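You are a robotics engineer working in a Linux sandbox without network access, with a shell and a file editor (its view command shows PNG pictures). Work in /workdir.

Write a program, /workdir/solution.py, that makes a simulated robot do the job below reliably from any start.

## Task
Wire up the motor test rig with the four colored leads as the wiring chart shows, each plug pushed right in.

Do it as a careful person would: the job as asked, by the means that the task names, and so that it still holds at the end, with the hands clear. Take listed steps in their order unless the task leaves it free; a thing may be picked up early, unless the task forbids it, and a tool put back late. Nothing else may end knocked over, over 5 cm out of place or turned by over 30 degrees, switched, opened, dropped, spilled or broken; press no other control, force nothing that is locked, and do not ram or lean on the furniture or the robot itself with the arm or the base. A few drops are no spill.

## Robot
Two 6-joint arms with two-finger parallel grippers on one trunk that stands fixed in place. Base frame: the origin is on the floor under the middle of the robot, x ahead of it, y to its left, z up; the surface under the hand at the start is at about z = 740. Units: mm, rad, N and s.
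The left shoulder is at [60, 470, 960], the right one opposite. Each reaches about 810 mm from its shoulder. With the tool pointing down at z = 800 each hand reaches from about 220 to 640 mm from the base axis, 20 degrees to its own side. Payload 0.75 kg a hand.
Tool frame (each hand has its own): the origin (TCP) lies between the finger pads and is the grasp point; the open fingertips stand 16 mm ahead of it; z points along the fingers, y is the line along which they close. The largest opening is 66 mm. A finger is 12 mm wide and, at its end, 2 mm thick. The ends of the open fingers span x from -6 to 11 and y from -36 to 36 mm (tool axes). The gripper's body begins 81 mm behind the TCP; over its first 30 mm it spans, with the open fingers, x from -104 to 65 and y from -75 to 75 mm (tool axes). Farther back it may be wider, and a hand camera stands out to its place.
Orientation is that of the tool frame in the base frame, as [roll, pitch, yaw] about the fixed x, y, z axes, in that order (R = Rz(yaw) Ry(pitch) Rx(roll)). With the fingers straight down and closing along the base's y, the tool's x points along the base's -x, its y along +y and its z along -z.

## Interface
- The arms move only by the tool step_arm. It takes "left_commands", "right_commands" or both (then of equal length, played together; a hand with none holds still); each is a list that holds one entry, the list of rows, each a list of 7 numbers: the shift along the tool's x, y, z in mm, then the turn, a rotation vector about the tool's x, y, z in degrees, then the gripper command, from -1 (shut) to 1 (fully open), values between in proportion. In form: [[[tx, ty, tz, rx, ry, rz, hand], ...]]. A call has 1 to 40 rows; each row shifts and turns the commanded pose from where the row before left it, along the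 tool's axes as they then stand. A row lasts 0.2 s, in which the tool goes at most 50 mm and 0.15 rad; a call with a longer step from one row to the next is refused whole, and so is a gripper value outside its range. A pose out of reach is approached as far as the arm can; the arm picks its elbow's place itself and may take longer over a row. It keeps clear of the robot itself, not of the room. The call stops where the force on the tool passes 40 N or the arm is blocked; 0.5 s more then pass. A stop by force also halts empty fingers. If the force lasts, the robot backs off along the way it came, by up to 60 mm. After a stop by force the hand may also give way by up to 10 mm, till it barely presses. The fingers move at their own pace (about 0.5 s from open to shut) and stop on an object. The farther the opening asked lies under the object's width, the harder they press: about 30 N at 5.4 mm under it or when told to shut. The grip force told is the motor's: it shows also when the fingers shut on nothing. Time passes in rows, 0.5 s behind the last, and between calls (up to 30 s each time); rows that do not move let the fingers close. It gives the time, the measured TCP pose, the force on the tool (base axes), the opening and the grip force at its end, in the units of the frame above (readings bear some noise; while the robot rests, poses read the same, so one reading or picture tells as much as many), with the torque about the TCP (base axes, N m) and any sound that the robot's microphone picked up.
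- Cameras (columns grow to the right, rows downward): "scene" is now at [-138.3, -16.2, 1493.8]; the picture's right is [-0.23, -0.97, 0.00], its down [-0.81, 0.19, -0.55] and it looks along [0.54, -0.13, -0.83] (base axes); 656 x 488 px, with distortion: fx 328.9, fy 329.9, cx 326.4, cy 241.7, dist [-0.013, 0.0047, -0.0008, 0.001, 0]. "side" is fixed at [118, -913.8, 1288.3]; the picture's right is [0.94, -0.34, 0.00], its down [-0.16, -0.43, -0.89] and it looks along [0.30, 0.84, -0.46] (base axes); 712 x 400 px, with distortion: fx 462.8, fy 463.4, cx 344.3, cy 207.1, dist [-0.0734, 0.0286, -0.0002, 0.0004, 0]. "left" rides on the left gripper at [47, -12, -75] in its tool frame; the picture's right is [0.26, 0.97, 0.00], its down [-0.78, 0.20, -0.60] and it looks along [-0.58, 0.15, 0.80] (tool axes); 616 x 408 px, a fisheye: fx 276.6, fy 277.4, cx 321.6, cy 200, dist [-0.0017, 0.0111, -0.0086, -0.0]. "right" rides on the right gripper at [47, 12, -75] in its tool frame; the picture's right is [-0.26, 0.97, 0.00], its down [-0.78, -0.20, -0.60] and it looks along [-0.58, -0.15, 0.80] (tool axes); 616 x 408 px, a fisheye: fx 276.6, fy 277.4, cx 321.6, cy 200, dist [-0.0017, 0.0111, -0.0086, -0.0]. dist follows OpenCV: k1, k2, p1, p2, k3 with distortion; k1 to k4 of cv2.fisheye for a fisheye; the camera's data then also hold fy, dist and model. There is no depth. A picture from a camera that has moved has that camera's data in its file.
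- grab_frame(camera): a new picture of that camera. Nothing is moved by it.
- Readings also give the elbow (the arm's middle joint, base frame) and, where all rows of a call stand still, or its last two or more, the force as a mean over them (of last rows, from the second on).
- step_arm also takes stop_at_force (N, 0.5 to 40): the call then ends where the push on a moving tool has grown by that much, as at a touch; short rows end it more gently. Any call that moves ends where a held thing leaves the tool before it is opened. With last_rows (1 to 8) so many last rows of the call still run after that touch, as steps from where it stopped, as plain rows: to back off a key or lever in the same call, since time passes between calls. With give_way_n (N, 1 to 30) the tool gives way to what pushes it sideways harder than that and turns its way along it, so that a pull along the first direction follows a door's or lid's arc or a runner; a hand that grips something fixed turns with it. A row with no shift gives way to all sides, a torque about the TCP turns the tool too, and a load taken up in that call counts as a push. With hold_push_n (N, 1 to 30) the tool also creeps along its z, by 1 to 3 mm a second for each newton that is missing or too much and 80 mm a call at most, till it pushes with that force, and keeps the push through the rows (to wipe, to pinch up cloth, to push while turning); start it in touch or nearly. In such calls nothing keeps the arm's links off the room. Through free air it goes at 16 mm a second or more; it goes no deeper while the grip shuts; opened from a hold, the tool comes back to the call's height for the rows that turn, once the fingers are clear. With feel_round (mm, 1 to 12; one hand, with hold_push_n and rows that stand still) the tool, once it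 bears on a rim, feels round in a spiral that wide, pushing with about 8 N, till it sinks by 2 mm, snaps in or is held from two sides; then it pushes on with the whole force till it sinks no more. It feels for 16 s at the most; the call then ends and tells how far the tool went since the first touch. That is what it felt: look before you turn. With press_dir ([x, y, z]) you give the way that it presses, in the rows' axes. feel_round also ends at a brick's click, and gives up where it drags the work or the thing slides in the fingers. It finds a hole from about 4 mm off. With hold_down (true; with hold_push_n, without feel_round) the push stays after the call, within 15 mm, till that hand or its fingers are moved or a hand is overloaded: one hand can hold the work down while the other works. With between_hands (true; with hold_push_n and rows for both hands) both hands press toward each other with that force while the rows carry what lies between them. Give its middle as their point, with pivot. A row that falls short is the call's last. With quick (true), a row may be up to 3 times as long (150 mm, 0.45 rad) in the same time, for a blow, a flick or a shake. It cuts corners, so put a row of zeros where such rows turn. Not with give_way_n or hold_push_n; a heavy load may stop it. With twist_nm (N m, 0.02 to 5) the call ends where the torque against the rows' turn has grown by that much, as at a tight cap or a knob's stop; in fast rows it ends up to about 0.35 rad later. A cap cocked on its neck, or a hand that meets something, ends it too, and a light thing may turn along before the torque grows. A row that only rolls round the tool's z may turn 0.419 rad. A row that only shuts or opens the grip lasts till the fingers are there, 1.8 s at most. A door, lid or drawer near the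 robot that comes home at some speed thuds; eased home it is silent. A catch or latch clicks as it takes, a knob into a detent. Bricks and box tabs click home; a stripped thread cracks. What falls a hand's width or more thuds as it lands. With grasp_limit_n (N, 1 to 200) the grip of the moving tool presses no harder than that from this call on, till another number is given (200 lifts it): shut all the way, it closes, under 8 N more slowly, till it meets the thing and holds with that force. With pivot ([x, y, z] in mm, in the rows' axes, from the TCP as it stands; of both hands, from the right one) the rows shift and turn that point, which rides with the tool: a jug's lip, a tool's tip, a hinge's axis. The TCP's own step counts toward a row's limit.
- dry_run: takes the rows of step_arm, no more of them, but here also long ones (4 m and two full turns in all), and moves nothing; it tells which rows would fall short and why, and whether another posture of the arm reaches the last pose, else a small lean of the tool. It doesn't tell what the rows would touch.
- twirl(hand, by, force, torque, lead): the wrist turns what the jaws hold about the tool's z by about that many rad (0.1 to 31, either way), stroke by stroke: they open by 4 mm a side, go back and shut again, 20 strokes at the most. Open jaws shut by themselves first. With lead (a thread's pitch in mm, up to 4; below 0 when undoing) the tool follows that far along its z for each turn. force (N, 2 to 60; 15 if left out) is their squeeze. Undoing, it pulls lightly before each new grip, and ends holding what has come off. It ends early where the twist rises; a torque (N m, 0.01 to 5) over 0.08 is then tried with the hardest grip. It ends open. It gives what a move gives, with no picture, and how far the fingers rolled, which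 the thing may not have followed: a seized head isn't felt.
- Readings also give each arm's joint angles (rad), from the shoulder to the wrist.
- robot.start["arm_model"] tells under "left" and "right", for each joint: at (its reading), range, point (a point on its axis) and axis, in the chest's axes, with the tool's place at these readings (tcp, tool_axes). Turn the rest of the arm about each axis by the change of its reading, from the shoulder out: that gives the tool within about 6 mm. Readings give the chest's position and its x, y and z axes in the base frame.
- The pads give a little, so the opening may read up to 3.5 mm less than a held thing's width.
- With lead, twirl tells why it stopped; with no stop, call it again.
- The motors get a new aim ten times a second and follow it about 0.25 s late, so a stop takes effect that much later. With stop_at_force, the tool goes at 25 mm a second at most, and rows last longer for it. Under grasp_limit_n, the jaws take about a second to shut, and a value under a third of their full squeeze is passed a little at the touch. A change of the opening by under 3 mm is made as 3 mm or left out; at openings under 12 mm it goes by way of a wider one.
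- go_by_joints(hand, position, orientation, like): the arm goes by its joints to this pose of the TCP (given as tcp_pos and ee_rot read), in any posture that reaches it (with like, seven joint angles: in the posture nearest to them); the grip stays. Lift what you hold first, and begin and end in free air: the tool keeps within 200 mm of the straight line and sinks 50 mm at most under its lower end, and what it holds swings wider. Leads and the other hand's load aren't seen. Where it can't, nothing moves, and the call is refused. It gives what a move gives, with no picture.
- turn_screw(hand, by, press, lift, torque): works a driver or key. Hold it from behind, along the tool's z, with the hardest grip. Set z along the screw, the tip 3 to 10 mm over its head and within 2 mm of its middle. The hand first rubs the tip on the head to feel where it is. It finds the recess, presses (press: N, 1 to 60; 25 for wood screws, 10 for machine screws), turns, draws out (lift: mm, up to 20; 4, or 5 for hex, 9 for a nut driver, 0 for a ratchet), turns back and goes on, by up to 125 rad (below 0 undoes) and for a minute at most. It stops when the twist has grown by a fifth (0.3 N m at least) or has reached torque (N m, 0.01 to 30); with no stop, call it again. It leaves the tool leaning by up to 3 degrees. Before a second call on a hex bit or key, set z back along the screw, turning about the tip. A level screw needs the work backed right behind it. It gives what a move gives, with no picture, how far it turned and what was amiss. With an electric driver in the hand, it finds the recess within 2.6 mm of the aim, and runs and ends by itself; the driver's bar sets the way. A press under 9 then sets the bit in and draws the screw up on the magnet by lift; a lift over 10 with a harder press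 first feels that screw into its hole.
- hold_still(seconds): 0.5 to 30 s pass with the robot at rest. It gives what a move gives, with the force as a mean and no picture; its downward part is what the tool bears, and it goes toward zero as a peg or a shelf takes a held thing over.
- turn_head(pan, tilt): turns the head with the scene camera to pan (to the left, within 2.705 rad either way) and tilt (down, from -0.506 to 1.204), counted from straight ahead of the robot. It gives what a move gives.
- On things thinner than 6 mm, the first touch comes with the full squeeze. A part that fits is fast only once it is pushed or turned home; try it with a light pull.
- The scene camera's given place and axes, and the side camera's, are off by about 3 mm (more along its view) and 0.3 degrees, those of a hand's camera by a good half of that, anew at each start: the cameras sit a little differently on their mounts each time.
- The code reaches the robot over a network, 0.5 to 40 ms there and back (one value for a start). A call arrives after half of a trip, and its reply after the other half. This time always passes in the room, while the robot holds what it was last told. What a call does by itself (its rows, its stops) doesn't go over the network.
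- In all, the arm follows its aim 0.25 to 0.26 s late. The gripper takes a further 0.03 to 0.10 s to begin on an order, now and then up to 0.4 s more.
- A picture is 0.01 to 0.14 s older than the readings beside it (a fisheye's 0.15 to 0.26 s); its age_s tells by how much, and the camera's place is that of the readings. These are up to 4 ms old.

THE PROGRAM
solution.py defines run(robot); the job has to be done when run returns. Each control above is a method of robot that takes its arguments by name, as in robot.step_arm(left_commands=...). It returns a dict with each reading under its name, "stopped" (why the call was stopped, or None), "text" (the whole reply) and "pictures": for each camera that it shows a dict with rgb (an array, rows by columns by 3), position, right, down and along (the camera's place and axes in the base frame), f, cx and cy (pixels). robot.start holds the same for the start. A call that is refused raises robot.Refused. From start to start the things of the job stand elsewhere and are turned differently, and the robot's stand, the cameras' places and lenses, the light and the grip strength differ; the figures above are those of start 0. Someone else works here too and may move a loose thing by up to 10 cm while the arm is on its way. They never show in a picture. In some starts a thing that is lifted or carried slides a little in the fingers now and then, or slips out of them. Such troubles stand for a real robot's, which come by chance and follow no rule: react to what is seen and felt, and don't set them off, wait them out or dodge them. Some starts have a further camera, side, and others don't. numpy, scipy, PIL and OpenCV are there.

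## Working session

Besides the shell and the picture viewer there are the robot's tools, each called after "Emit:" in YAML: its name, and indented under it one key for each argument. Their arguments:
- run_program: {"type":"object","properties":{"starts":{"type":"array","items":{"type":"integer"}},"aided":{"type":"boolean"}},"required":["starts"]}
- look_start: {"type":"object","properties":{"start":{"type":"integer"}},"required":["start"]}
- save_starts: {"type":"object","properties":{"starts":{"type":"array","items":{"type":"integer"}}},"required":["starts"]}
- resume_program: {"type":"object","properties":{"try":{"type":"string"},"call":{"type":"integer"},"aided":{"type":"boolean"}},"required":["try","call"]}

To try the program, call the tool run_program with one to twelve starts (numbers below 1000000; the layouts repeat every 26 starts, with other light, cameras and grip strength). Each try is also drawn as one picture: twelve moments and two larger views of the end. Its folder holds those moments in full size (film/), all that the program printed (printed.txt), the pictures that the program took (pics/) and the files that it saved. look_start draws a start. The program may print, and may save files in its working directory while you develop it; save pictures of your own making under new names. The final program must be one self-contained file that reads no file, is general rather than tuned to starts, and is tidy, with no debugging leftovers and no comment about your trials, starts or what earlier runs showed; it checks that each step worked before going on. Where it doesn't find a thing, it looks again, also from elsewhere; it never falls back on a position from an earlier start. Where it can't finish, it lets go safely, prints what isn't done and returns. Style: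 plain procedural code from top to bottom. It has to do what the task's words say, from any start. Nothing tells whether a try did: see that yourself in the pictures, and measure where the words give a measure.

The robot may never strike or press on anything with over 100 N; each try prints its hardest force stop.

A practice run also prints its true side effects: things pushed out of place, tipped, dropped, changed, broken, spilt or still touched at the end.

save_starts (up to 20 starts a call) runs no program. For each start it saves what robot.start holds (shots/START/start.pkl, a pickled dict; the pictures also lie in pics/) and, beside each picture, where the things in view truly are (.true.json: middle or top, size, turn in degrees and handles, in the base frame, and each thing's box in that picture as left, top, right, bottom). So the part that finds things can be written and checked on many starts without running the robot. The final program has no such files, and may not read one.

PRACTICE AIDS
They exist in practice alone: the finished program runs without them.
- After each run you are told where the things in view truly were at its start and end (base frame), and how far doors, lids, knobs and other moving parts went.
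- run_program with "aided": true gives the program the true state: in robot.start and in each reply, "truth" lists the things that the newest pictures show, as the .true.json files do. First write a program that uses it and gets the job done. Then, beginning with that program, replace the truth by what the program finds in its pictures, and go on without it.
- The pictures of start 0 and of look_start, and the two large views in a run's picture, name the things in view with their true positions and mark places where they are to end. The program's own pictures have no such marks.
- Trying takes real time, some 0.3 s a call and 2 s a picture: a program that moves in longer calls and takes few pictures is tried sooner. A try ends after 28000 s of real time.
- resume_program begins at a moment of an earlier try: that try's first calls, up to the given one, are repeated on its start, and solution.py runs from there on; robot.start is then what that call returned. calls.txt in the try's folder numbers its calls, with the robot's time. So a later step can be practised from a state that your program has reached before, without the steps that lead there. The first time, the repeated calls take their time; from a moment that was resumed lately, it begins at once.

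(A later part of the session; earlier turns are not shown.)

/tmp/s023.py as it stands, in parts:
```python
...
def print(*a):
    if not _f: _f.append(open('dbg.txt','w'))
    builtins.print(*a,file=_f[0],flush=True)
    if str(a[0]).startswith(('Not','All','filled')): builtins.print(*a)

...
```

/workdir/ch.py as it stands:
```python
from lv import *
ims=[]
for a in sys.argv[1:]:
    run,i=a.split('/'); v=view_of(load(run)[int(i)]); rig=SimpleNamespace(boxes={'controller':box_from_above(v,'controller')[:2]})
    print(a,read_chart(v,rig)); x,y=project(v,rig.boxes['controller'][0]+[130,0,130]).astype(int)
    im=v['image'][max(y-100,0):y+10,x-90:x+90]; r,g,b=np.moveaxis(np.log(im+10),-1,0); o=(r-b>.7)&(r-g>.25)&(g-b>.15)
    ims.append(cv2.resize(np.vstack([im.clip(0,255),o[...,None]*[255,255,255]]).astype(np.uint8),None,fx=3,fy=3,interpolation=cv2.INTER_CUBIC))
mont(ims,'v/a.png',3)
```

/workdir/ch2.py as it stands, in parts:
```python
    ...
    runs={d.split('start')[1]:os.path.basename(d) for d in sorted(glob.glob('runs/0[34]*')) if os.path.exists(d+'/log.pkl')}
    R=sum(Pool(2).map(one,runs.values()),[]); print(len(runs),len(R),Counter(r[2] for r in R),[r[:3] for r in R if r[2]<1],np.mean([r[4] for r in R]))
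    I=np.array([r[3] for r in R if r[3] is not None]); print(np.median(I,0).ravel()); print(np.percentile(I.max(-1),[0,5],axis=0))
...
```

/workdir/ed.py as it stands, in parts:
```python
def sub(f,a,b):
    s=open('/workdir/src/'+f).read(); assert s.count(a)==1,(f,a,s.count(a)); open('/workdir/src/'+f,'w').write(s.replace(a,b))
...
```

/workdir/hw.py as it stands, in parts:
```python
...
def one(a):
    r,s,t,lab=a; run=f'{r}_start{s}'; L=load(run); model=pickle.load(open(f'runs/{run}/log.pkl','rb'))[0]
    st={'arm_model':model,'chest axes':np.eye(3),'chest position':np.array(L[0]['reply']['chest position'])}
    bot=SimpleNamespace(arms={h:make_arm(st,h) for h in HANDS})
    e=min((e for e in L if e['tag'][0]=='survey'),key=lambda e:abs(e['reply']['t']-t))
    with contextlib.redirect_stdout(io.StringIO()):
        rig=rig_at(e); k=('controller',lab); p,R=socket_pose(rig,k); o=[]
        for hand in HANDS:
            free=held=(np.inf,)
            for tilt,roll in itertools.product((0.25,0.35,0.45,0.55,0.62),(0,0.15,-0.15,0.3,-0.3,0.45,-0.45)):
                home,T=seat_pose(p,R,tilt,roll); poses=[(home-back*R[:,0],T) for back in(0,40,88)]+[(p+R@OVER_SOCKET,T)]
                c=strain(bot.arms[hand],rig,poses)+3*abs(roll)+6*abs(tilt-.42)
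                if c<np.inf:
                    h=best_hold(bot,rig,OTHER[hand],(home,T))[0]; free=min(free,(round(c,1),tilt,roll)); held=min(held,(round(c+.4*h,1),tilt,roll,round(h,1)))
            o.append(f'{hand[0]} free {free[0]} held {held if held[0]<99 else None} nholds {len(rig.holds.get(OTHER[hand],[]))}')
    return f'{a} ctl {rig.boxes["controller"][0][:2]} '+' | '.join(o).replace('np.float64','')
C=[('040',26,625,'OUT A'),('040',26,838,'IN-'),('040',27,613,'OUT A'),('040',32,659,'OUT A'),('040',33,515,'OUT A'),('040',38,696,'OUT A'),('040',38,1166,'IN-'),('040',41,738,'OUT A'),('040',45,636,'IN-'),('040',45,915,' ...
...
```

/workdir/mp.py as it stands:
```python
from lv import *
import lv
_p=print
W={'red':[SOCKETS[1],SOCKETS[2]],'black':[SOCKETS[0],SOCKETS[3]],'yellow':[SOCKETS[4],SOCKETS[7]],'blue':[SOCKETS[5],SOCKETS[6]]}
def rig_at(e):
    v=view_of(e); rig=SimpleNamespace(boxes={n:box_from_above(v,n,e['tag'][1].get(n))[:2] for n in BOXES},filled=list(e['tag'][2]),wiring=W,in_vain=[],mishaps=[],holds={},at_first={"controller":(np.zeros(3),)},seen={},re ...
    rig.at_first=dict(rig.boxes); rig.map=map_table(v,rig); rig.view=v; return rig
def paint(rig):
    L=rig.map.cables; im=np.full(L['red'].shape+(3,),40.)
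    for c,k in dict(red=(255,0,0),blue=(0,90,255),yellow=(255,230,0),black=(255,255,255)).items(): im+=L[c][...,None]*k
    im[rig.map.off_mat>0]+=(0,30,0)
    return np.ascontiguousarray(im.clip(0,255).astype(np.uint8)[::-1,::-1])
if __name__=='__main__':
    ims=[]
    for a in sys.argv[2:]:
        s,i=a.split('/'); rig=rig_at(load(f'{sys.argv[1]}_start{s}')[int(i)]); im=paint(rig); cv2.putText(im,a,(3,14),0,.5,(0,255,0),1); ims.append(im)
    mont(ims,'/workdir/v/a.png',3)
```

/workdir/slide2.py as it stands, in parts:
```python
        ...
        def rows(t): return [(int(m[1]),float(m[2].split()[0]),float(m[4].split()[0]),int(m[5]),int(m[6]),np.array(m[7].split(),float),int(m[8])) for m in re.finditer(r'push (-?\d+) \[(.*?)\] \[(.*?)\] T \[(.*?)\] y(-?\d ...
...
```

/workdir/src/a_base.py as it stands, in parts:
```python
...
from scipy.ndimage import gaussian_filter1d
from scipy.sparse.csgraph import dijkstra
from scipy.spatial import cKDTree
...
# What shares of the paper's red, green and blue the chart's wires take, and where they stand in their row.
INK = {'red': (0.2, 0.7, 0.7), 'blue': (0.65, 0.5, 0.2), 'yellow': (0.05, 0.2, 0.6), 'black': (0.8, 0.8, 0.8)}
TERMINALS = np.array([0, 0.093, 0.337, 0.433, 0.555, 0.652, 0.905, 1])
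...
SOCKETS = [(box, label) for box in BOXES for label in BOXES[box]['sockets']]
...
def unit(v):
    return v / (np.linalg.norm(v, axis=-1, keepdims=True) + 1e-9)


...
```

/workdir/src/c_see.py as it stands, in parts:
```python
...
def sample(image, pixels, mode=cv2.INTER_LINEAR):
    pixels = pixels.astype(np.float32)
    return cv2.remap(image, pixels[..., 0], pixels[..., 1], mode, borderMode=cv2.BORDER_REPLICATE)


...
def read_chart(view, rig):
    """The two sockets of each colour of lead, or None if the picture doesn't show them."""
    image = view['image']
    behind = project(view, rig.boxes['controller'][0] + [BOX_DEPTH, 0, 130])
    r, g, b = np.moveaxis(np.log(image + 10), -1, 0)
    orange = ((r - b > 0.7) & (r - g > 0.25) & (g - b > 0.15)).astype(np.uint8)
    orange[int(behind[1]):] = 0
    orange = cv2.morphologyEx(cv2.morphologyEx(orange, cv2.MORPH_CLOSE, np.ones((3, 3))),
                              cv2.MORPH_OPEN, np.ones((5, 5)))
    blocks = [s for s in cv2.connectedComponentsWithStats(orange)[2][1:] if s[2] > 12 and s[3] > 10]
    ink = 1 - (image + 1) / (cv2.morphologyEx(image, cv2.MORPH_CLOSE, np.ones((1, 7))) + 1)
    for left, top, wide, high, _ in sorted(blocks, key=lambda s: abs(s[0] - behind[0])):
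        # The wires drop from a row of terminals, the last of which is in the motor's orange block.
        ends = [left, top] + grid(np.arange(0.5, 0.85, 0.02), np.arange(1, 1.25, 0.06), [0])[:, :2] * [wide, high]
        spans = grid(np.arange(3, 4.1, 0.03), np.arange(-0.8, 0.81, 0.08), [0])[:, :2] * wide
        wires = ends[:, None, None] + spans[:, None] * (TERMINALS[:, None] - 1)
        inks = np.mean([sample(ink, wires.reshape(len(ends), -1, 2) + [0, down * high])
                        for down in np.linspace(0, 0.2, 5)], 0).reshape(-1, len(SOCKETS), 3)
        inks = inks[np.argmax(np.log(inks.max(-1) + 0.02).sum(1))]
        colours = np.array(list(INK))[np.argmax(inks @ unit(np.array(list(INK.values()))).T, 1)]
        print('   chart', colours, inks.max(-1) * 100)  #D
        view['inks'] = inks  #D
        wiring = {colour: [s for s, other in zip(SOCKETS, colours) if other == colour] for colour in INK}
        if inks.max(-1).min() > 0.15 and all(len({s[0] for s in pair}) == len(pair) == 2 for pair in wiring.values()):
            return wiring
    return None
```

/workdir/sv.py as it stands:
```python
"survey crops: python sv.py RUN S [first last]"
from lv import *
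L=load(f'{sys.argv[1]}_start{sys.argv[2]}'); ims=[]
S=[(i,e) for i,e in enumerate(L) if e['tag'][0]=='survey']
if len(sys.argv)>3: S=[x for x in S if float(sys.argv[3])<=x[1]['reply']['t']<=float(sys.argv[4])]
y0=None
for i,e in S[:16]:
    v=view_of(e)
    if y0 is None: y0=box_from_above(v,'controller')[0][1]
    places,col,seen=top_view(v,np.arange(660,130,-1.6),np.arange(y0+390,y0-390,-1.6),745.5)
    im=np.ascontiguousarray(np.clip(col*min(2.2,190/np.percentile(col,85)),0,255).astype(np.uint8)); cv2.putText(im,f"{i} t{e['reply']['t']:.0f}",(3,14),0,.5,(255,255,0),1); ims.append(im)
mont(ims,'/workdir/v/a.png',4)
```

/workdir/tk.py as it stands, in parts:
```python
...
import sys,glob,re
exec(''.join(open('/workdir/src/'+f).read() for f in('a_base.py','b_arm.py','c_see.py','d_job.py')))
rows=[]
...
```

```bash
cd /workdir; sed -i "s/view\['inks'\] = inks  #D/view.setdefault('inks', inks)  #D/" src/c_see.py; sed -i 's/\[r\[:3\] for r in R if r\[2\]<1\]/[r[:3] for r in R if r[2]<1][:8]/' ch2.py; python ch2.py; python ch.py 042_start52/0 042_start56/0 042_start59/0
```

```text
54 186 Counter({0: 174, 1: 12}) [('037_start1', 0, 0), ('037_start1', 1, 0), ('037_start3', 0, 0), ('037_start3', 1, 0), ('037_start4', 0, 0), ('037_start4', 1, 0), ('032_start5', 0, 0), ('032_start5', 1, 0)] 0.24744954801374866
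[0.79 0.79 0.83 0.39 0.74 0.78 0.39 0.72 0.76 0.81 0.82 0.86 0.18 0.28 0.57 0.69 0.64 0.46 0.71 0.66 0.49 0.18 0.3  0.58]
[[0.62 0.64 0.56 0.63 0.27 0.47 0.48 0.43]
 [0.71 0.68 0.61 0.68 0.41 0.52 0.56 0.48]]
[[12.71  0.03  0.09 14.04  0.    0.03  0.31  0.01]
 [19.65  0.69  0.39 19.11  0.39  0.62  0.76  0.36]]
   chart ['black' 'red' 'red' 'black' 'yellow' 'black' 'black' 'red'] [82.1 75.9 61.1 62.7 27.5 52.4 56.  52.5]
042_start52/0 None
   chart ['black' 'red' 'red' 'black' 'yellow' 'black' 'black' 'yellow'] [95.3 85.7 84.2 88.3 69.7 68.  78.  54.6]
   chart ['yellow' 'yellow' 'red' 'red' 'yellow' 'yellow' 'yellow' 'yellow'] [31.7 16.9  3.9  7.7 24.3 22.  45.5 47.7]
042_start56/0 None
   chart ['black' 'red' 'red' 'black' 'black' 'black' 'black' 'yellow'] [93.  81.8 79.7 88.1 80.1 64.8 77.  56.2]
   chart ['red' 'black' 'yellow' 'yellow' 'yellow' 'red' 'black' 'red'] [ 2.3  3.6  9.3 17.9  7.8  6.3 17.8 14. ]
042_start59/0 None
```

```bash
cd /workdir; python - <<'E'
from ed import *
sub('a_base.py',"INK = {'red': (0.2, 0.7, 0.7), 'blue': (0.65, 0.5, 0.2), 'yellow': (0.05, 0.2, 0.6), 'black': (0.8, 0.8, 0.8)}","INK = {'red': (0.39, 0.73, 0.77), 'blue': (0.7, 0.65, 0.47), 'yellow': (0.18, 0.29, 0.58), 'black': (0.8, 0.8, 0.84)}")
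E
python ch2.py;  python ch.py 042_start52/0 042_start56/0 042_start59/0
```

```text
54 186 Counter({1: 159, 0: 27}) [('037_start21', 0, 0), ('037_start21', 1, 0), ('041_start39', 0, 0), ('041_start39', 1, 0), ('041_start39', 10, 0), ('041_start39', 19, 0), ('038_start40', 0, 0), ('038_start40', 1, 0)] 0.15654890255261494
[0.79 0.79 0.83 0.39 0.74 0.78 0.39 0.72 0.76 0.81 0.82 0.86 0.18 0.28 0.57 0.69 0.64 0.46 0.71 0.66 0.49 0.18 0.3  0.58]
[[0.62 0.64 0.56 0.63 0.27 0.47 0.48 0.43]
 [0.71 0.68 0.61 0.68 0.41 0.52 0.56 0.48]]
[[4.82 4.45 4.18 6.09 0.29 0.93 0.61 0.11]
 [7.6  5.8  4.91 7.47 0.92 4.97 3.55 2.76]]
   chart ['black' 'red' 'red' 'black' 'yellow' 'blue' 'blue' 'yellow'] [82.1 75.9 61.1 62.7 27.5 52.4 56.  52.5]
042_start52/0 {'red': [('supply', '+'), ('controller', 'IN+')], 'blue': [('controller', 'OUT B'), ('motor', 'M1')], 'yellow': [('controller', 'OUT A'), ('motor', 'M2')], 'black': [('supply', '-'), ('controller', 'IN-')]}
   chart ['black' 'red' 'red' 'black' 'yellow' 'blue' 'black' 'yellow'] [95.3 85.7 84.2 88.3 69.7 68.  78.  54.6]
   chart ['yellow' 'yellow' 'red' 'red' 'yellow' 'yellow' 'yellow' 'yellow'] [31.7 16.9  3.9  7.7 24.3 22.  45.5 47.7]
042_start56/0 None
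   chart ['black' 'red' 'red' 'black' 'red' 'blue' 'blue' 'yellow'] [93.  81.8 79.7 88.1 80.1 64.8 77.  56.2]
   chart ['yellow' 'red' 'yellow' 'yellow' 'yellow' 'yellow' 'black' 'yellow'] [ 2.3  3.6  9.3 17.9  7.8  6.3 17.8 14. ]
042_start59/0 None
```

```bash
cd /workdir; cat >> ch2.py <<'E'
    P=np.array([INK[c] for c in INK]); O=np.array(sorted(set(itertools.permutations([0,0,1,1,2,2,3,3])))); true=np.where((O==[3,0,0,3,2,1,1,2]).all(1))[0][0]
    ch=lambda x,k:x-k*x.mean(-1,keepdims=True)
    for name,F,Q in [('cos',unit(I),unit(P))]+[(k,ch(I,k),ch(P,k)) for k in(0,.6,.8,.9,1)]:
        S=(F@Q.T)[:,np.arange(8),O].sum(-1); t=S[:,true].copy(); S[:,true]=-9; m=t-S.max(1); print(name,np.percentile(m,[0,1,5,50])/np.median(m),R[np.argmin(m)][:2],O[S[np.argmin(m)].argmax()])
E
python ch2.py | tail -6
```

```text
cos [0.63 0.65 0.78 1.  ] ('042_start58', 0) [3 0 0 1 2 1 3 2]
0 [-0.05 -0.01  0.43  1.  ] ('041_start43', 6) [1 0 0 3 2 3 1 2]
0.6 [0.58 0.6  0.71 1.  ] ('041_start43', 6) [1 0 0 3 2 3 1 2]
0.8 [0.7  0.76 0.81 1.  ] ('042_start52', 0) [3 0 0 1 2 1 3 2]
0.9 [0.73 0.73 0.81 1.  ] ('037_start23', 1) [3 2 0 3 0 1 1 2]
1 [0.71 0.72 0.8  1.  ] ('037_start23', 1) [3 2 0 3 0 1 1 2]
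```

```bash
cd /workdir; python - <<'E'
from ed import *
sub('a_base.py',"from scipy.sparse.csgraph","from scipy.optimize import linear_sum_assignment\nfrom scipy.sparse.csgraph")
s=open('src/c_see.py').read(); i=s.index("        colours = np.array(list(INK))[np.argmax")
s=s[:i]+'''        alike = unit(inks) @ unit(np.repeat(list(INK.values()), 2, 0)).T
        wires, plugs = linear_sum_assignment(alike, maximize=True)
        print('   chart', plugs // 2, inks.max(-1) * 100, alike[wires, plugs].min() * 100)  #D
        view.setdefault('inks', inks)  #D
        wiring = {colour: [SOCKETS[k] for k in wires[plugs // 2 == n]] for n, colour in enumerate(INK)}
        distinct = inks.max(-1).min() > 0.2 and alike[wires, plugs].min() > 0.9
        if distinct and all(a[0] != b[0] for a, b in wiring.values()):
            return wiring
    return None
'''
s=s.replace("wires = ends[:, None, None] + spans","rows = ends[:, None, None] + spans").replace("sample(ink, wires.reshape(","sample(ink, rows.reshape(")
open('src/c_see.py','w').write(s)
E
python ch2.py | head -1; sed -n '/^def read_chart/,$p' src/c_see.py; python sh.py 042 64 | cut -c1-190 | grep -v "push\|socket moved\|   box\|     in \|nudge" | tail -90
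```

```text
54 186 Counter({1: 186}) [] 0.09604994455973308
def read_chart(view, rig):
    """The two sockets of each colour of lead, or None if the picture doesn't show them."""
    image = view['image']
    behind = project(view, rig.boxes['controller'][0] + [BOX_DEPTH, 0, 130])
    r, g, b = np.moveaxis(np.log(image + 10), -1, 0)
    orange = ((r - b > 0.7) & (r - g > 0.25) & (g - b > 0.15)).astype(np.uint8)
    orange[int(behind[1]):] = 0
    orange = cv2.morphologyEx(cv2.morphologyEx(orange, cv2.MORPH_CLOSE, np.ones((3, 3))),
                              cv2.MORPH_OPEN, np.ones((5, 5)))
    blocks = [s for s in cv2.connectedComponentsWithStats(orange)[2][1:] if s[2] > 12 and s[3] > 10]
    ink = 1 - (image + 1) / (cv2.morphologyEx(image, cv2.MORPH_CLOSE, np.ones((1, 7))) + 1)
    for left, top, wide, high, _ in sorted(blocks, key=lambda s: abs(s[0] - behind[0])):
        # The wires drop from a row of terminals, the last of which is in the motor's orange block.
        ends = [left, top] + grid(np.arange(0.5, 0.85, 0.02), np.arange(1, 1.25, 0.06), [0])[:, :2] * [wide, high]
        spans = grid(np.arange(3, 4.1, 0.03), np.arange(-0.8, 0.81, 0.08), [0])[:, :2] * wide
        rows = ends[:, None, None] + spans[:, None] * (TERMINALS[:, None] - 1)
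        inks = np.mean([sample(ink, rows.reshape(len(ends), -1, 2) + [0, down * high])
                        for down in np.linspace(0, 0.2, 5)], 0).reshape(-1, len(SOCKETS), 3)
        inks = inks[np.argmax(np.log(inks.max(-1) + 0.02).sum(1))]
        alike = unit(inks) @ unit(np.repeat(list(INK.values()), 2, 0)).T
        wires, plugs = linear_sum_assignment(alike, maximize=True)
        print('   chart', plugs // 2, inks.max(-1) * 100, alike[wires, plugs].min() * 100)  #D
        view.setdefault('inks', inks)  #D
        wiring = {colour: [SOCKETS[k] for k in wires[plugs // 2 == n]] for n, colour in enumerate(INK)}
        distinct = inks.max(-1).min() > 0.2 and alike[wires, plugs].min() > 0.9
        if distinct and all(a[0] != b[0] for a, b in wiring.values()):
            return wiring
    return None
== black 1006 [(([302., -38.]), -80, 1.14)]
 plan left [302. -38. 745.5] -80 tilt 0.45 False ('controller', 'IN-') -0.45 4.1
 table black ['[309.7 -47.8 755.2] -79 m2.80 s1.00 r0.0 p-0.00', '[311.6 -55.1 751.2] -79 m2.33 s0.71 r0.0 p0.27', '[314.9 -65.5 737.6] -79 m2.30 s0.64 r0.6 p0.06']
 table black ['[309.3 -45.7 754.8] -79 m3.04 s0.98 r0.0 p0.00', '[309.6 -45.9 754.4] -78 m2.76 s0.84 r0.6 p-0.00', '[309.2 -46.2 754.4] -80 m2.67 s0.75 r-0.6 p-0.01']
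 table black ['[309.9 -44.5 754.5] -79 m2.90 s0.93 r0.0 p-0.00', '[310.7 -47.5 755.6] -79 m2.49 s0.69 r0.0 p0.27', '[312.2 -51.9 752.2] -76 m2.35 s0.56 r0.6 p0.30']
 down [-0.7 1.6 -2.5] -4.5 [-4.3 9.3 8.6] 2.1
 grip 10.1 26.1 [1.4 1.1 -0.1] [0.8 -1.1 4.9]
 box IN- [0.2 -10.1 1.6] [-3.8 1.6 2.7] 0.84
 in [0. 0.] [-3.1 0.5 -1.1] -2.8:-10 [-2.8 0.7 -3.1] T [0.5 1.1 -3.4] y-1 p3 box[600 -99]1
 in [0. 0.6] [-2.7 -0.1 1.1] -0.6:-13 [-0.6 -1.3 -0.6] T [2.4 -0.4 0.1] y-2 p4 box[600 -99]1
 down [1. 0.5 2.1] -1.5 [-2.9 -0.9 5.7] 1.1
 hold 1.5 69 [2. -0.1 1.9] [0.5 -0.5 25.8] 0.55
 box IN- [2.2 -7.8 2.4] [-3.7 1. 2.9] 0.81
 check IN- gap 0.4 0.85
RESULT in IN-
 box controller [528.3 -94.3 740.] 1 0.9
== blue 1146 [(([274., 52.]), -60, 1.09), (([304., 64.]), -80, 1.04)]
 plan left [274. 52. 745.5] -60 tilt 0 False ('motor', 'M1') (([314. , -24. , 745.5]), 0) 6.3
 table blue ['[273.8 39.7 751.2] -57 m2.80 s1.00 r0.0 p-0.00', '[273.7 39.7 753.9] -57 m2.62 s1.00 r0.0 p0.30', '[275.2 37.4 735.1] -56 m2.52 s0.85 r0.6 p0.06']
 table blue ['[276.3 40.9 747.8] -56 m3.00 s0.95 r0.0 p0.00', '[276.1 41.3 748.9] -55 m2.93 s1.00 r0.6 p0.06', '[275.9 41. 751.3] -55 m2.88 s1.00 r0.0 p0.28']
 table blue ['[277.6 42.4 747.5] -56 m2.83 s0.75 r0.0 p-0.00', '[278. 41.9 747.1] -56 m2.75 s0.80 r0.6 p0.04', '[276.9 42.7 750.9] -54 m2.67 s0.76 r0.0 p0.23']
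 down [0.2 -0.7 1.9] 0.5 [0.2 1.3 7.4] 2.4
 grip 10.1 26.5 [1. 0.8 -0.8] [-0.6 1. 1.7]
RESULT relay
 down [-0.2 -1.4 5.1] 2.0 [-2.3 3.8 6.2] 1.9
== blue 1182 [(([312., -20.]), -20, 0.98), (([328., 28.]), -60, 0.98)]
 plan right [312. -20. 745.5] -20 tilt 0.35 False ('motor', 'M1') -0.3 2.0
 table blue ['[319.7 -22.9 744.1] -18 m2.80 s1.00 r0.0 p-0.00', '[314.7 -20.3 753.4] -19 m2.62 s1.00 r0.0 p0.22', '[321.9 -24.2 740.9] -19 m2.61 s0.95 r-0.6 p0.02']
 table blue ['[319. -24. 743.] -18 m3.09 s1.00 r0.0 p0.00', '[318.5 -24.1 743.4] -19 m2.85 s0.89 r-0.6 p0.02', '[320.6 -24.5 744.3] -19 m2.76 s0.85 r0.0 p0.27']
 table blue ['[318.9 -24.5 742.6] -18 m3.09 s0.93 r0.0 p-0.00', '[318.2 -24.8 742.4] -20 m2.85 s0.82 r-0.6 p-0.00', '[324.1 -26.8 738.5] -20 m2.78 s0.75 r0.6 p0.04']
 down [0.2 1. -0.6] -4.5 [-1.9 -3.5 5.9] 2.5
 grip 10.1 26.4 [-0.5 1.4 0.9] [2.5 7.1 -0.7]
 draw 220 343.23634706950327 0.4
 box M1 [6.3 -7.8 1.8] [3.4 -0.1 2.] 0.76
 in [0. 0.] [-4.2 -0.1 0.2] 8.5:-8 [8.5 0.2 -0.3] T [6.2 -0.8 -0.1] y1 p-4 box[635 -345]15
 path right -0.06 -0.07 185 None
 box M1 [14.4 4.1 4.5] [4.6 -1.1 -2.1] 0.79
 in [0. 0.] [-1.1 0.1 -0.1] 2.5:-6 [2.5 -0.4 -1.3] T [1.1 -0.3 -1.6] y2 p-3 box[641 -338]10
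 box M1 [9. -8.6 -0.3] [-0.6 -1.5 -1.4] 0.9
 check M1 gap -0.7 1.0
RESULT in M1
 box motor [569.9 -341.9 740.] 10 0.85
== blue 1361 [(([400., -138.]), 100, 1.06)]
 plan right [400. -138. 745.5] 100 tilt 0.45 False ('controller', 'OUT B') 0 3.2
 table blue ['[407.8 -143.6 740.7] 100 m2.74 s0.91 r0.6 p0.04', '[407.9 -146.9 745.2] 100 m2.74 s0.91 r-0.6 p0.07', '[407.8 -149.9 750.] 99 m2.69 s0.91 r-0.6 p0.24']
 table blue ['[406.2 -143.4 741.8] 100 m2.90 s0.91 r0.6 p0.01', '[406.5 -145.2 743.8] 100 m2.89 s0.89 r-0.6 p0.02', '[405.9 -142.1 744.2] 98 m2.71 s0.76 r-0.6 p0.26']
 table blue ['[406.1 -144.1 742.6] 100 m2.91 s0.93 r0.6 p-0.04', '[406.3 -146.8 745.4] 100 m2.86 s0.87 r-0.6 p0.03', '[405.2 -140.2 743.4] 99 m2.69 s0.76 r0.6 p0.23']
 down [1.5 0.2 0.] -4.5 [-3.4 -2.2 5.8] 1.8
 grip 14.2 25.9 [-0.1 -0.7 0.1] [-5. -2.7 2.2]
 square 0.33 10.1 [0.2 -0.5 -1.4] [0.3 -1. 4.7]
 box OUT B [6.6 -3.4 1.] [-0.2 -2.5 0.5] 0.94
 in [0. 0.] [-6.2 0.3 0.3] 7.6:-16 [7.6 0.1 -0.1] T [-11.1 28.5 0.5] y64 p-1 box[600 -99]1
 down [-0.2 -0.7 6.9] 3.5 [-4.8 5.5 5.] 2.0
 hold 3.7 43 [0.2 -0.6 5.] [1.6 -3.7 26.5] 0.9
 box OUT B [6.7 -3.5 0.8] [-0.2 -2.6 0.5] 0.93
 check OUT B gap 0.2 1.0
RESULT in OUT B
== red 1473 [(([370., -12.]), 160, 1.1)]
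 plan right [370. -12. 745.5] 160 tilt 0 False ('controller', 'IN+') (([290. , 0. , 745.5]), -90) 7.2
 table red ['[369.4 -11.8 742.] 163 m2.14 s0.44 r0.0 p0.00', '[370.5 -12.4 745.3] 162 m2.02 s0.49 r0.0 p0.29', '[371.6 -13.8 744.3] 165 m1.98 s0.41 r-0.6 p0.06']
 table red ['[378.6 -16.8 743.2] 156 m2.34 s0.82 r0.0 p-0.00', '[378.3 -16.7 745.] 155 m2.26 s0.91 r0.0 p0.29', '[378.5 -15.6 741.7] 154 m2.12 s0.72 r0.6 p0.04']
 table red ['[372. -9.7 745.2] 167 m2.31 s0.66 r0.0 p-0.00', '[370.5 -8.3 743.] 168 m2.10 s0.58 r-0.6 p0.05', '[368.5 -8.3 742.4] 167 m2.04 s0.56 r0.0 p0.30']
 in the way 14
 down [0.7 -0.9 -0.] -2.0 [-0.9 -2.8 6.4] 1.7
 grip 3.6 25.9 [1.6 1.9 -0.1] [-1.6 -2.7 2.]
RESULT not taken
== red 1509 [(([362., 76.]), 170, 1.12)]
 plan left [362. 76. 745.5] 170 tilt 0.25 False ('controller', 'IN+') (([314. , 0. , 745.5]), -90) 6.2
 table red ['[357.4 62.9 743.9] 170 m2.69 s0.84 r0.0 p0.00', '[352.7 62.7 737.6] 171 m2.61 s0.88 r0.6 p0.06', '[357.6 63.3 747.2] 172 m2.46 s0.79 r0.0 p0.28']
 table red ['[359.5 66.2 745.9] 170 m2.77 s0.72 r0.0 p-0.00', '[354.6 66.9 740.8] 172 m2.61 s0.69 r-0.6 p0.06', '[356.3 66.6 745.1] 171 m2.60 s0.73 r0.0 p0.28']
 table red ['[360.6 67.2 746.5] 171 m2.78 s0.73 r0.0 p0.00', '[358. 67.6 747.] 172 m2.57 s0.70 r0.0 p0.28', '[353. 67.8 741.8] 172 m2.54 s0.67 r-0.6 p0.29']
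 in the way 112
RESULT not taken
== red 1532 [(([362., 76.]), 170, 1.12)]
 plan left [362. 76. 745.5] 170 tilt 0.25 False ('controller', 'IN+') (([314. , 0. , 745.5]), -90) 6.2
 table red ['[357.1 62.8 743.2] 170 m2.69 s0.84 r0.0 p0.00', '[353.6 62.6 738.6] 170 m2.58 s0.85 r0.6 p0.05', '[359.6 63.2 749.6] 172 m2.53 s0.85 r0.0 p0.26']
 table red ['[358.7 66.1 744.9] 171 m2.79 s0.74 r0.0 p-0.00', '[354.4 66.5 740.3] 172 m2.67 s0.75 r-0.6 p0.05', '[354.8 66.1 741.] 170 m2.59 s0.66 r0.6 p0.05']
 table red ['[360.2 67.4 746.2] 171 m2.76 s0.71 r0.0 p0.00', '[357. 67.9 746.4] 171 m2.61 s0.73 r0.0 p0.28', '[355.3 67.4 742.1] 171 m2.52 s0.60 r0.6 p0.06']
 in the way 104
RESULT not taken
== red 1555 [(([362., 76.]), 170, 1.12)]
 plan left [358. 10. 745.5] -60 tilt 0.25 False None (([330. , 120. , 745.5]), -60) 8.8
 cable red ['[358. 10. 745.5] -80 s0.80', '[367. 40. 745.5] -130 s0.77']
 cable red ['[361. 12. 745.5] -80 s0.79', '[367. 37. 745.5] -120 s0.47']
 cable red ['[362. 13. 745.5] -80 s0.81', '[368. 37. 745.5] -120 s0.53']
 down [1.2 -2.4 6.4] 3.0 [-8. 10. 6.5] 3.0
 grip 0.0 20.7 [0.7 -0.9 0.5] [-3.4 5.8 2.5]
RESULT tug False
Not done: controller IN+
```

```bash
cd /workdir; grep -n "^==\|RESULT\|in the way" runs/042_start64/dbg.txt | cut -c1-150 | awk '{printf "%s ", $0; if ($0 ~ /RESULT/) print ""}' | sed 's/[0-9]*://g; s/np.float64//g; s/array//g; s/  */ /g'; python sv.py 042 64 | tail -1; python lv.py 042_start64 | fold -w 200
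```

```text
== red 6 [(([430., 12.]), 10, 0.98), (([432., -82.]), 10, 0.95)] RESULT in + 
== red 87 [(([442., -92.]), -20, 1.03)] in the way 117 RESULT not taken 
== red 104 [(([442., -92.]), -20, 1.04)] in the way 110 RESULT not taken 
== red 122 [(([442., -92.]), -20, 1.04)] RESULT tug True 
== red 157 [(([388., -8.]), -30, 0.86)] in the way 91 RESULT not taken 
== red 174 [(([388., -8.]), -30, 0.86)] in the way 85 RESULT not taken 
== red 192 [(([388., -8.]), -30, 0.86)] RESULT tug True 
== red 225 [(([344., 46.]), -50, 0.82)] in the way 89 RESULT not taken 
== red 242 [(([344., 46.]), -50, 0.81)] in the way 90 RESULT not taken 
== red 258 [(([344., 46.]), -50, 0.82)] RESULT tug True 
== red 291 [(([340., 126.]), -80, 0.85)] in the way 115 RESULT not taken 
== yellow 310 [(([390., 94.]), -30, 1.1), (([442., 166.]), -30, 1.08)] RESULT relay 
== yellow 350 [(([308., -64.]), -70, 1.1), (([446., 162.]), 10, 1.06)] RESULT not in True 
== yellow 563 [(([ 484., -204.]), 30, 1.08), (([ 324., -164.]), 110, 1.04)] RESULT in M2 
== yellow 787 [(([ 352., -224.]), 110, 1.09)] RESULT in OUT A 
== black 873 [(([ 450., -394.]), 20, 1.21), (([ 426., -308.]), 20, 1.15)] RESULT relay 
== black 922 [(([322., -4.]), -30, 1.19), (([ 318., -174.]), -50, 1.19)] RESULT in - 
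== black 1006 [(([302., -38.]), -80, 1.14)] RESULT in IN- 
== blue 1146 [(([274., 52.]), -60, 1.09), (([304., 64.]), -80, 1.04)] RESULT relay 
== blue 1182 [(([312., -20.]), -20, 0.98), (([328., 28.]), -60, 0.98)] RESULT in M1 
== blue 1361 [(([ 400., -138.]), 100, 1.06)] RESULT in OUT B 
== red 1473 [(([370., -12.]), 160, 1.1)] in the way 14 RESULT not taken 
== red 1509 [(([362., 76.]), 170, 1.12)] in the way 112 RESULT not taken 
== red 1532 [(([362., 76.]), 170, 1.12)] in the way 104 RESULT not taken 
== red 1555 [(([362., 76.]), 170, 1.12)] RESULT tug False 
042_start64 red 1555 tug False | left [358. 10. 745.5] -60 tilt 0.25 False | '[362. 13. 745.5] -80 s0.81', '[368. 37. 745.5] -120 s0.53'] | grip 0.0 
0:survey 1:hover 2:near 3:near 4:box 5:socket 6:socket 7:socket 8:check 9:survey 10:hover 11:near 12:near 13:survey 14:hover 15:near 16:near 17:survey 18:cable 19:cable 20:cable 21:survey 22:hover 23:
near 24:near 25:survey 26:hover 27:near 28:near 29:survey 30:cable 31:cable 32:cable 33:survey 34:hover 35:near 36:near 37:survey 38:hover 39:near 40:near 41:survey 42:cable 43:cable 44:cable 45:surve
y 46:hover 47:hover 48:near 49:near 50:survey 51:hover 52:near 53:near 54:survey 55:hover 56:near 57:near 58:box 59:socket 60:socket 61:socket 62:box 63:socket 64:socket 65:socket 66:survey 67:hover 6
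8:near 69:near 70:box 71:socket 72:socket 73:socket 74:box 75:socket 76:socket 77:socket 78:socket 79:check 80:survey 81:hover 82:near 83:near 84:box 85:socket 86:socket 87:socket 88:check 89:survey 9
0:hover 91:near 92:near 93:survey 94:hover 95:near 96:near 97:box 98:socket 99:socket 100:socket 101:check 102:survey 103:hover 104:near 105:near 106:box 107:socket 108:socket 109:socket 110:socket 11
1:check 112:survey 113:hover 114:near 115:near 116:survey 117:hover 118:near 119:near 120:box 121:socket 122:socket 123:socket 124:box 125:socket 126:socket 127:socket 128:check 129:survey 130:hover 1
31:near 132:near 133:box 134:socket 135:socket 136:socket 137:check 138:survey 139:hover 140:near 141:near 142:survey 143:hover 144:near 145:near 146:survey 147:hover 148:near 149:near 150:survey 151:
cable 152:cable 153:cable
```

View /workdir/v/a.png

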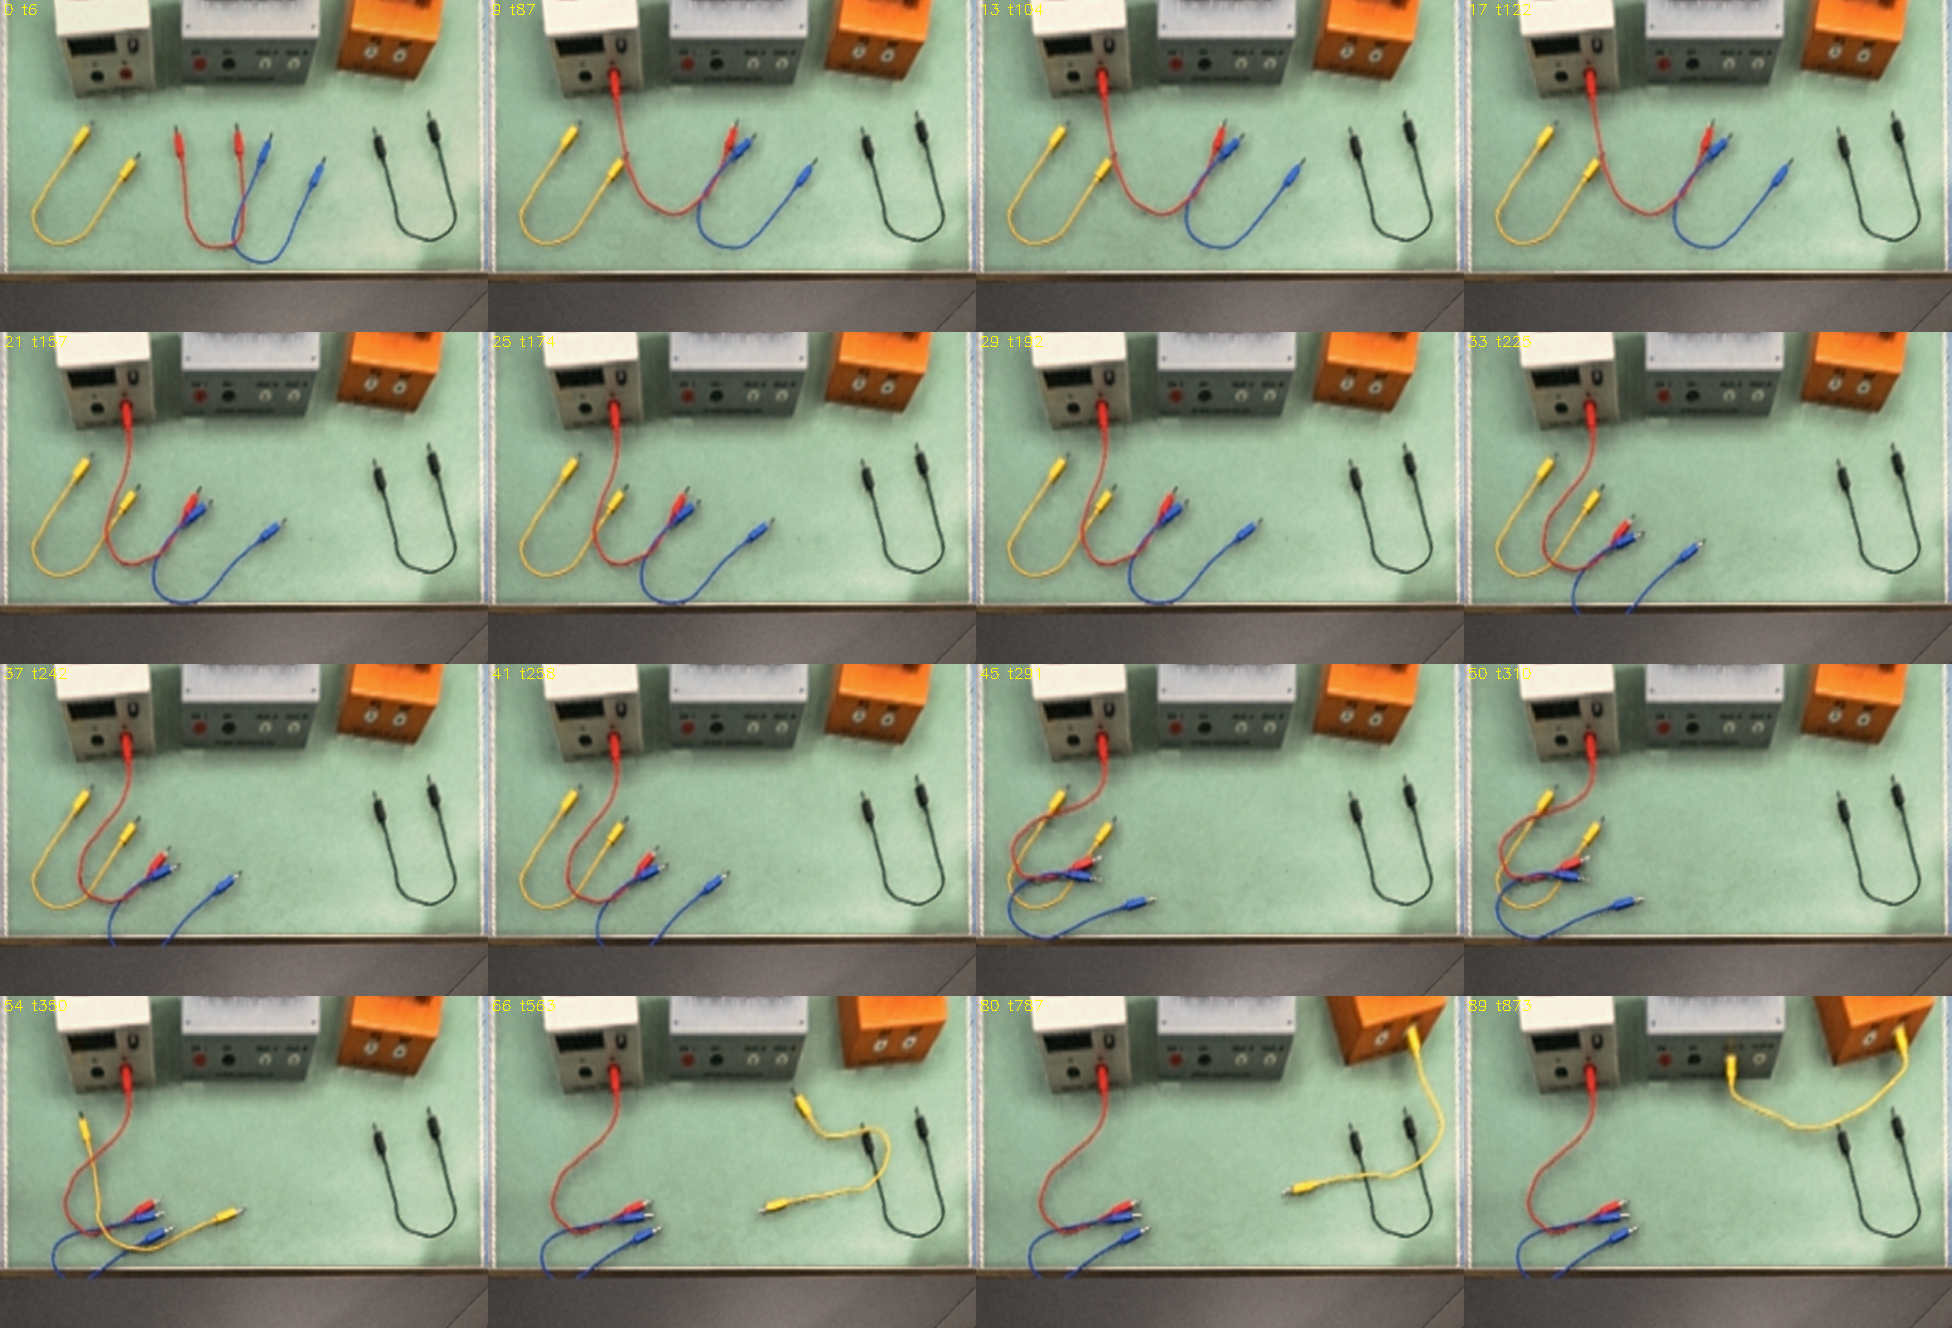

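```bash
cd /workdir; python sv.py 042 64 900 1600 >/dev/null; cp v/a.png v/b.png; python lv.py 042_start64 139,140,141,143,144,145 mn >/dev/null
```

```text
(no output)
```

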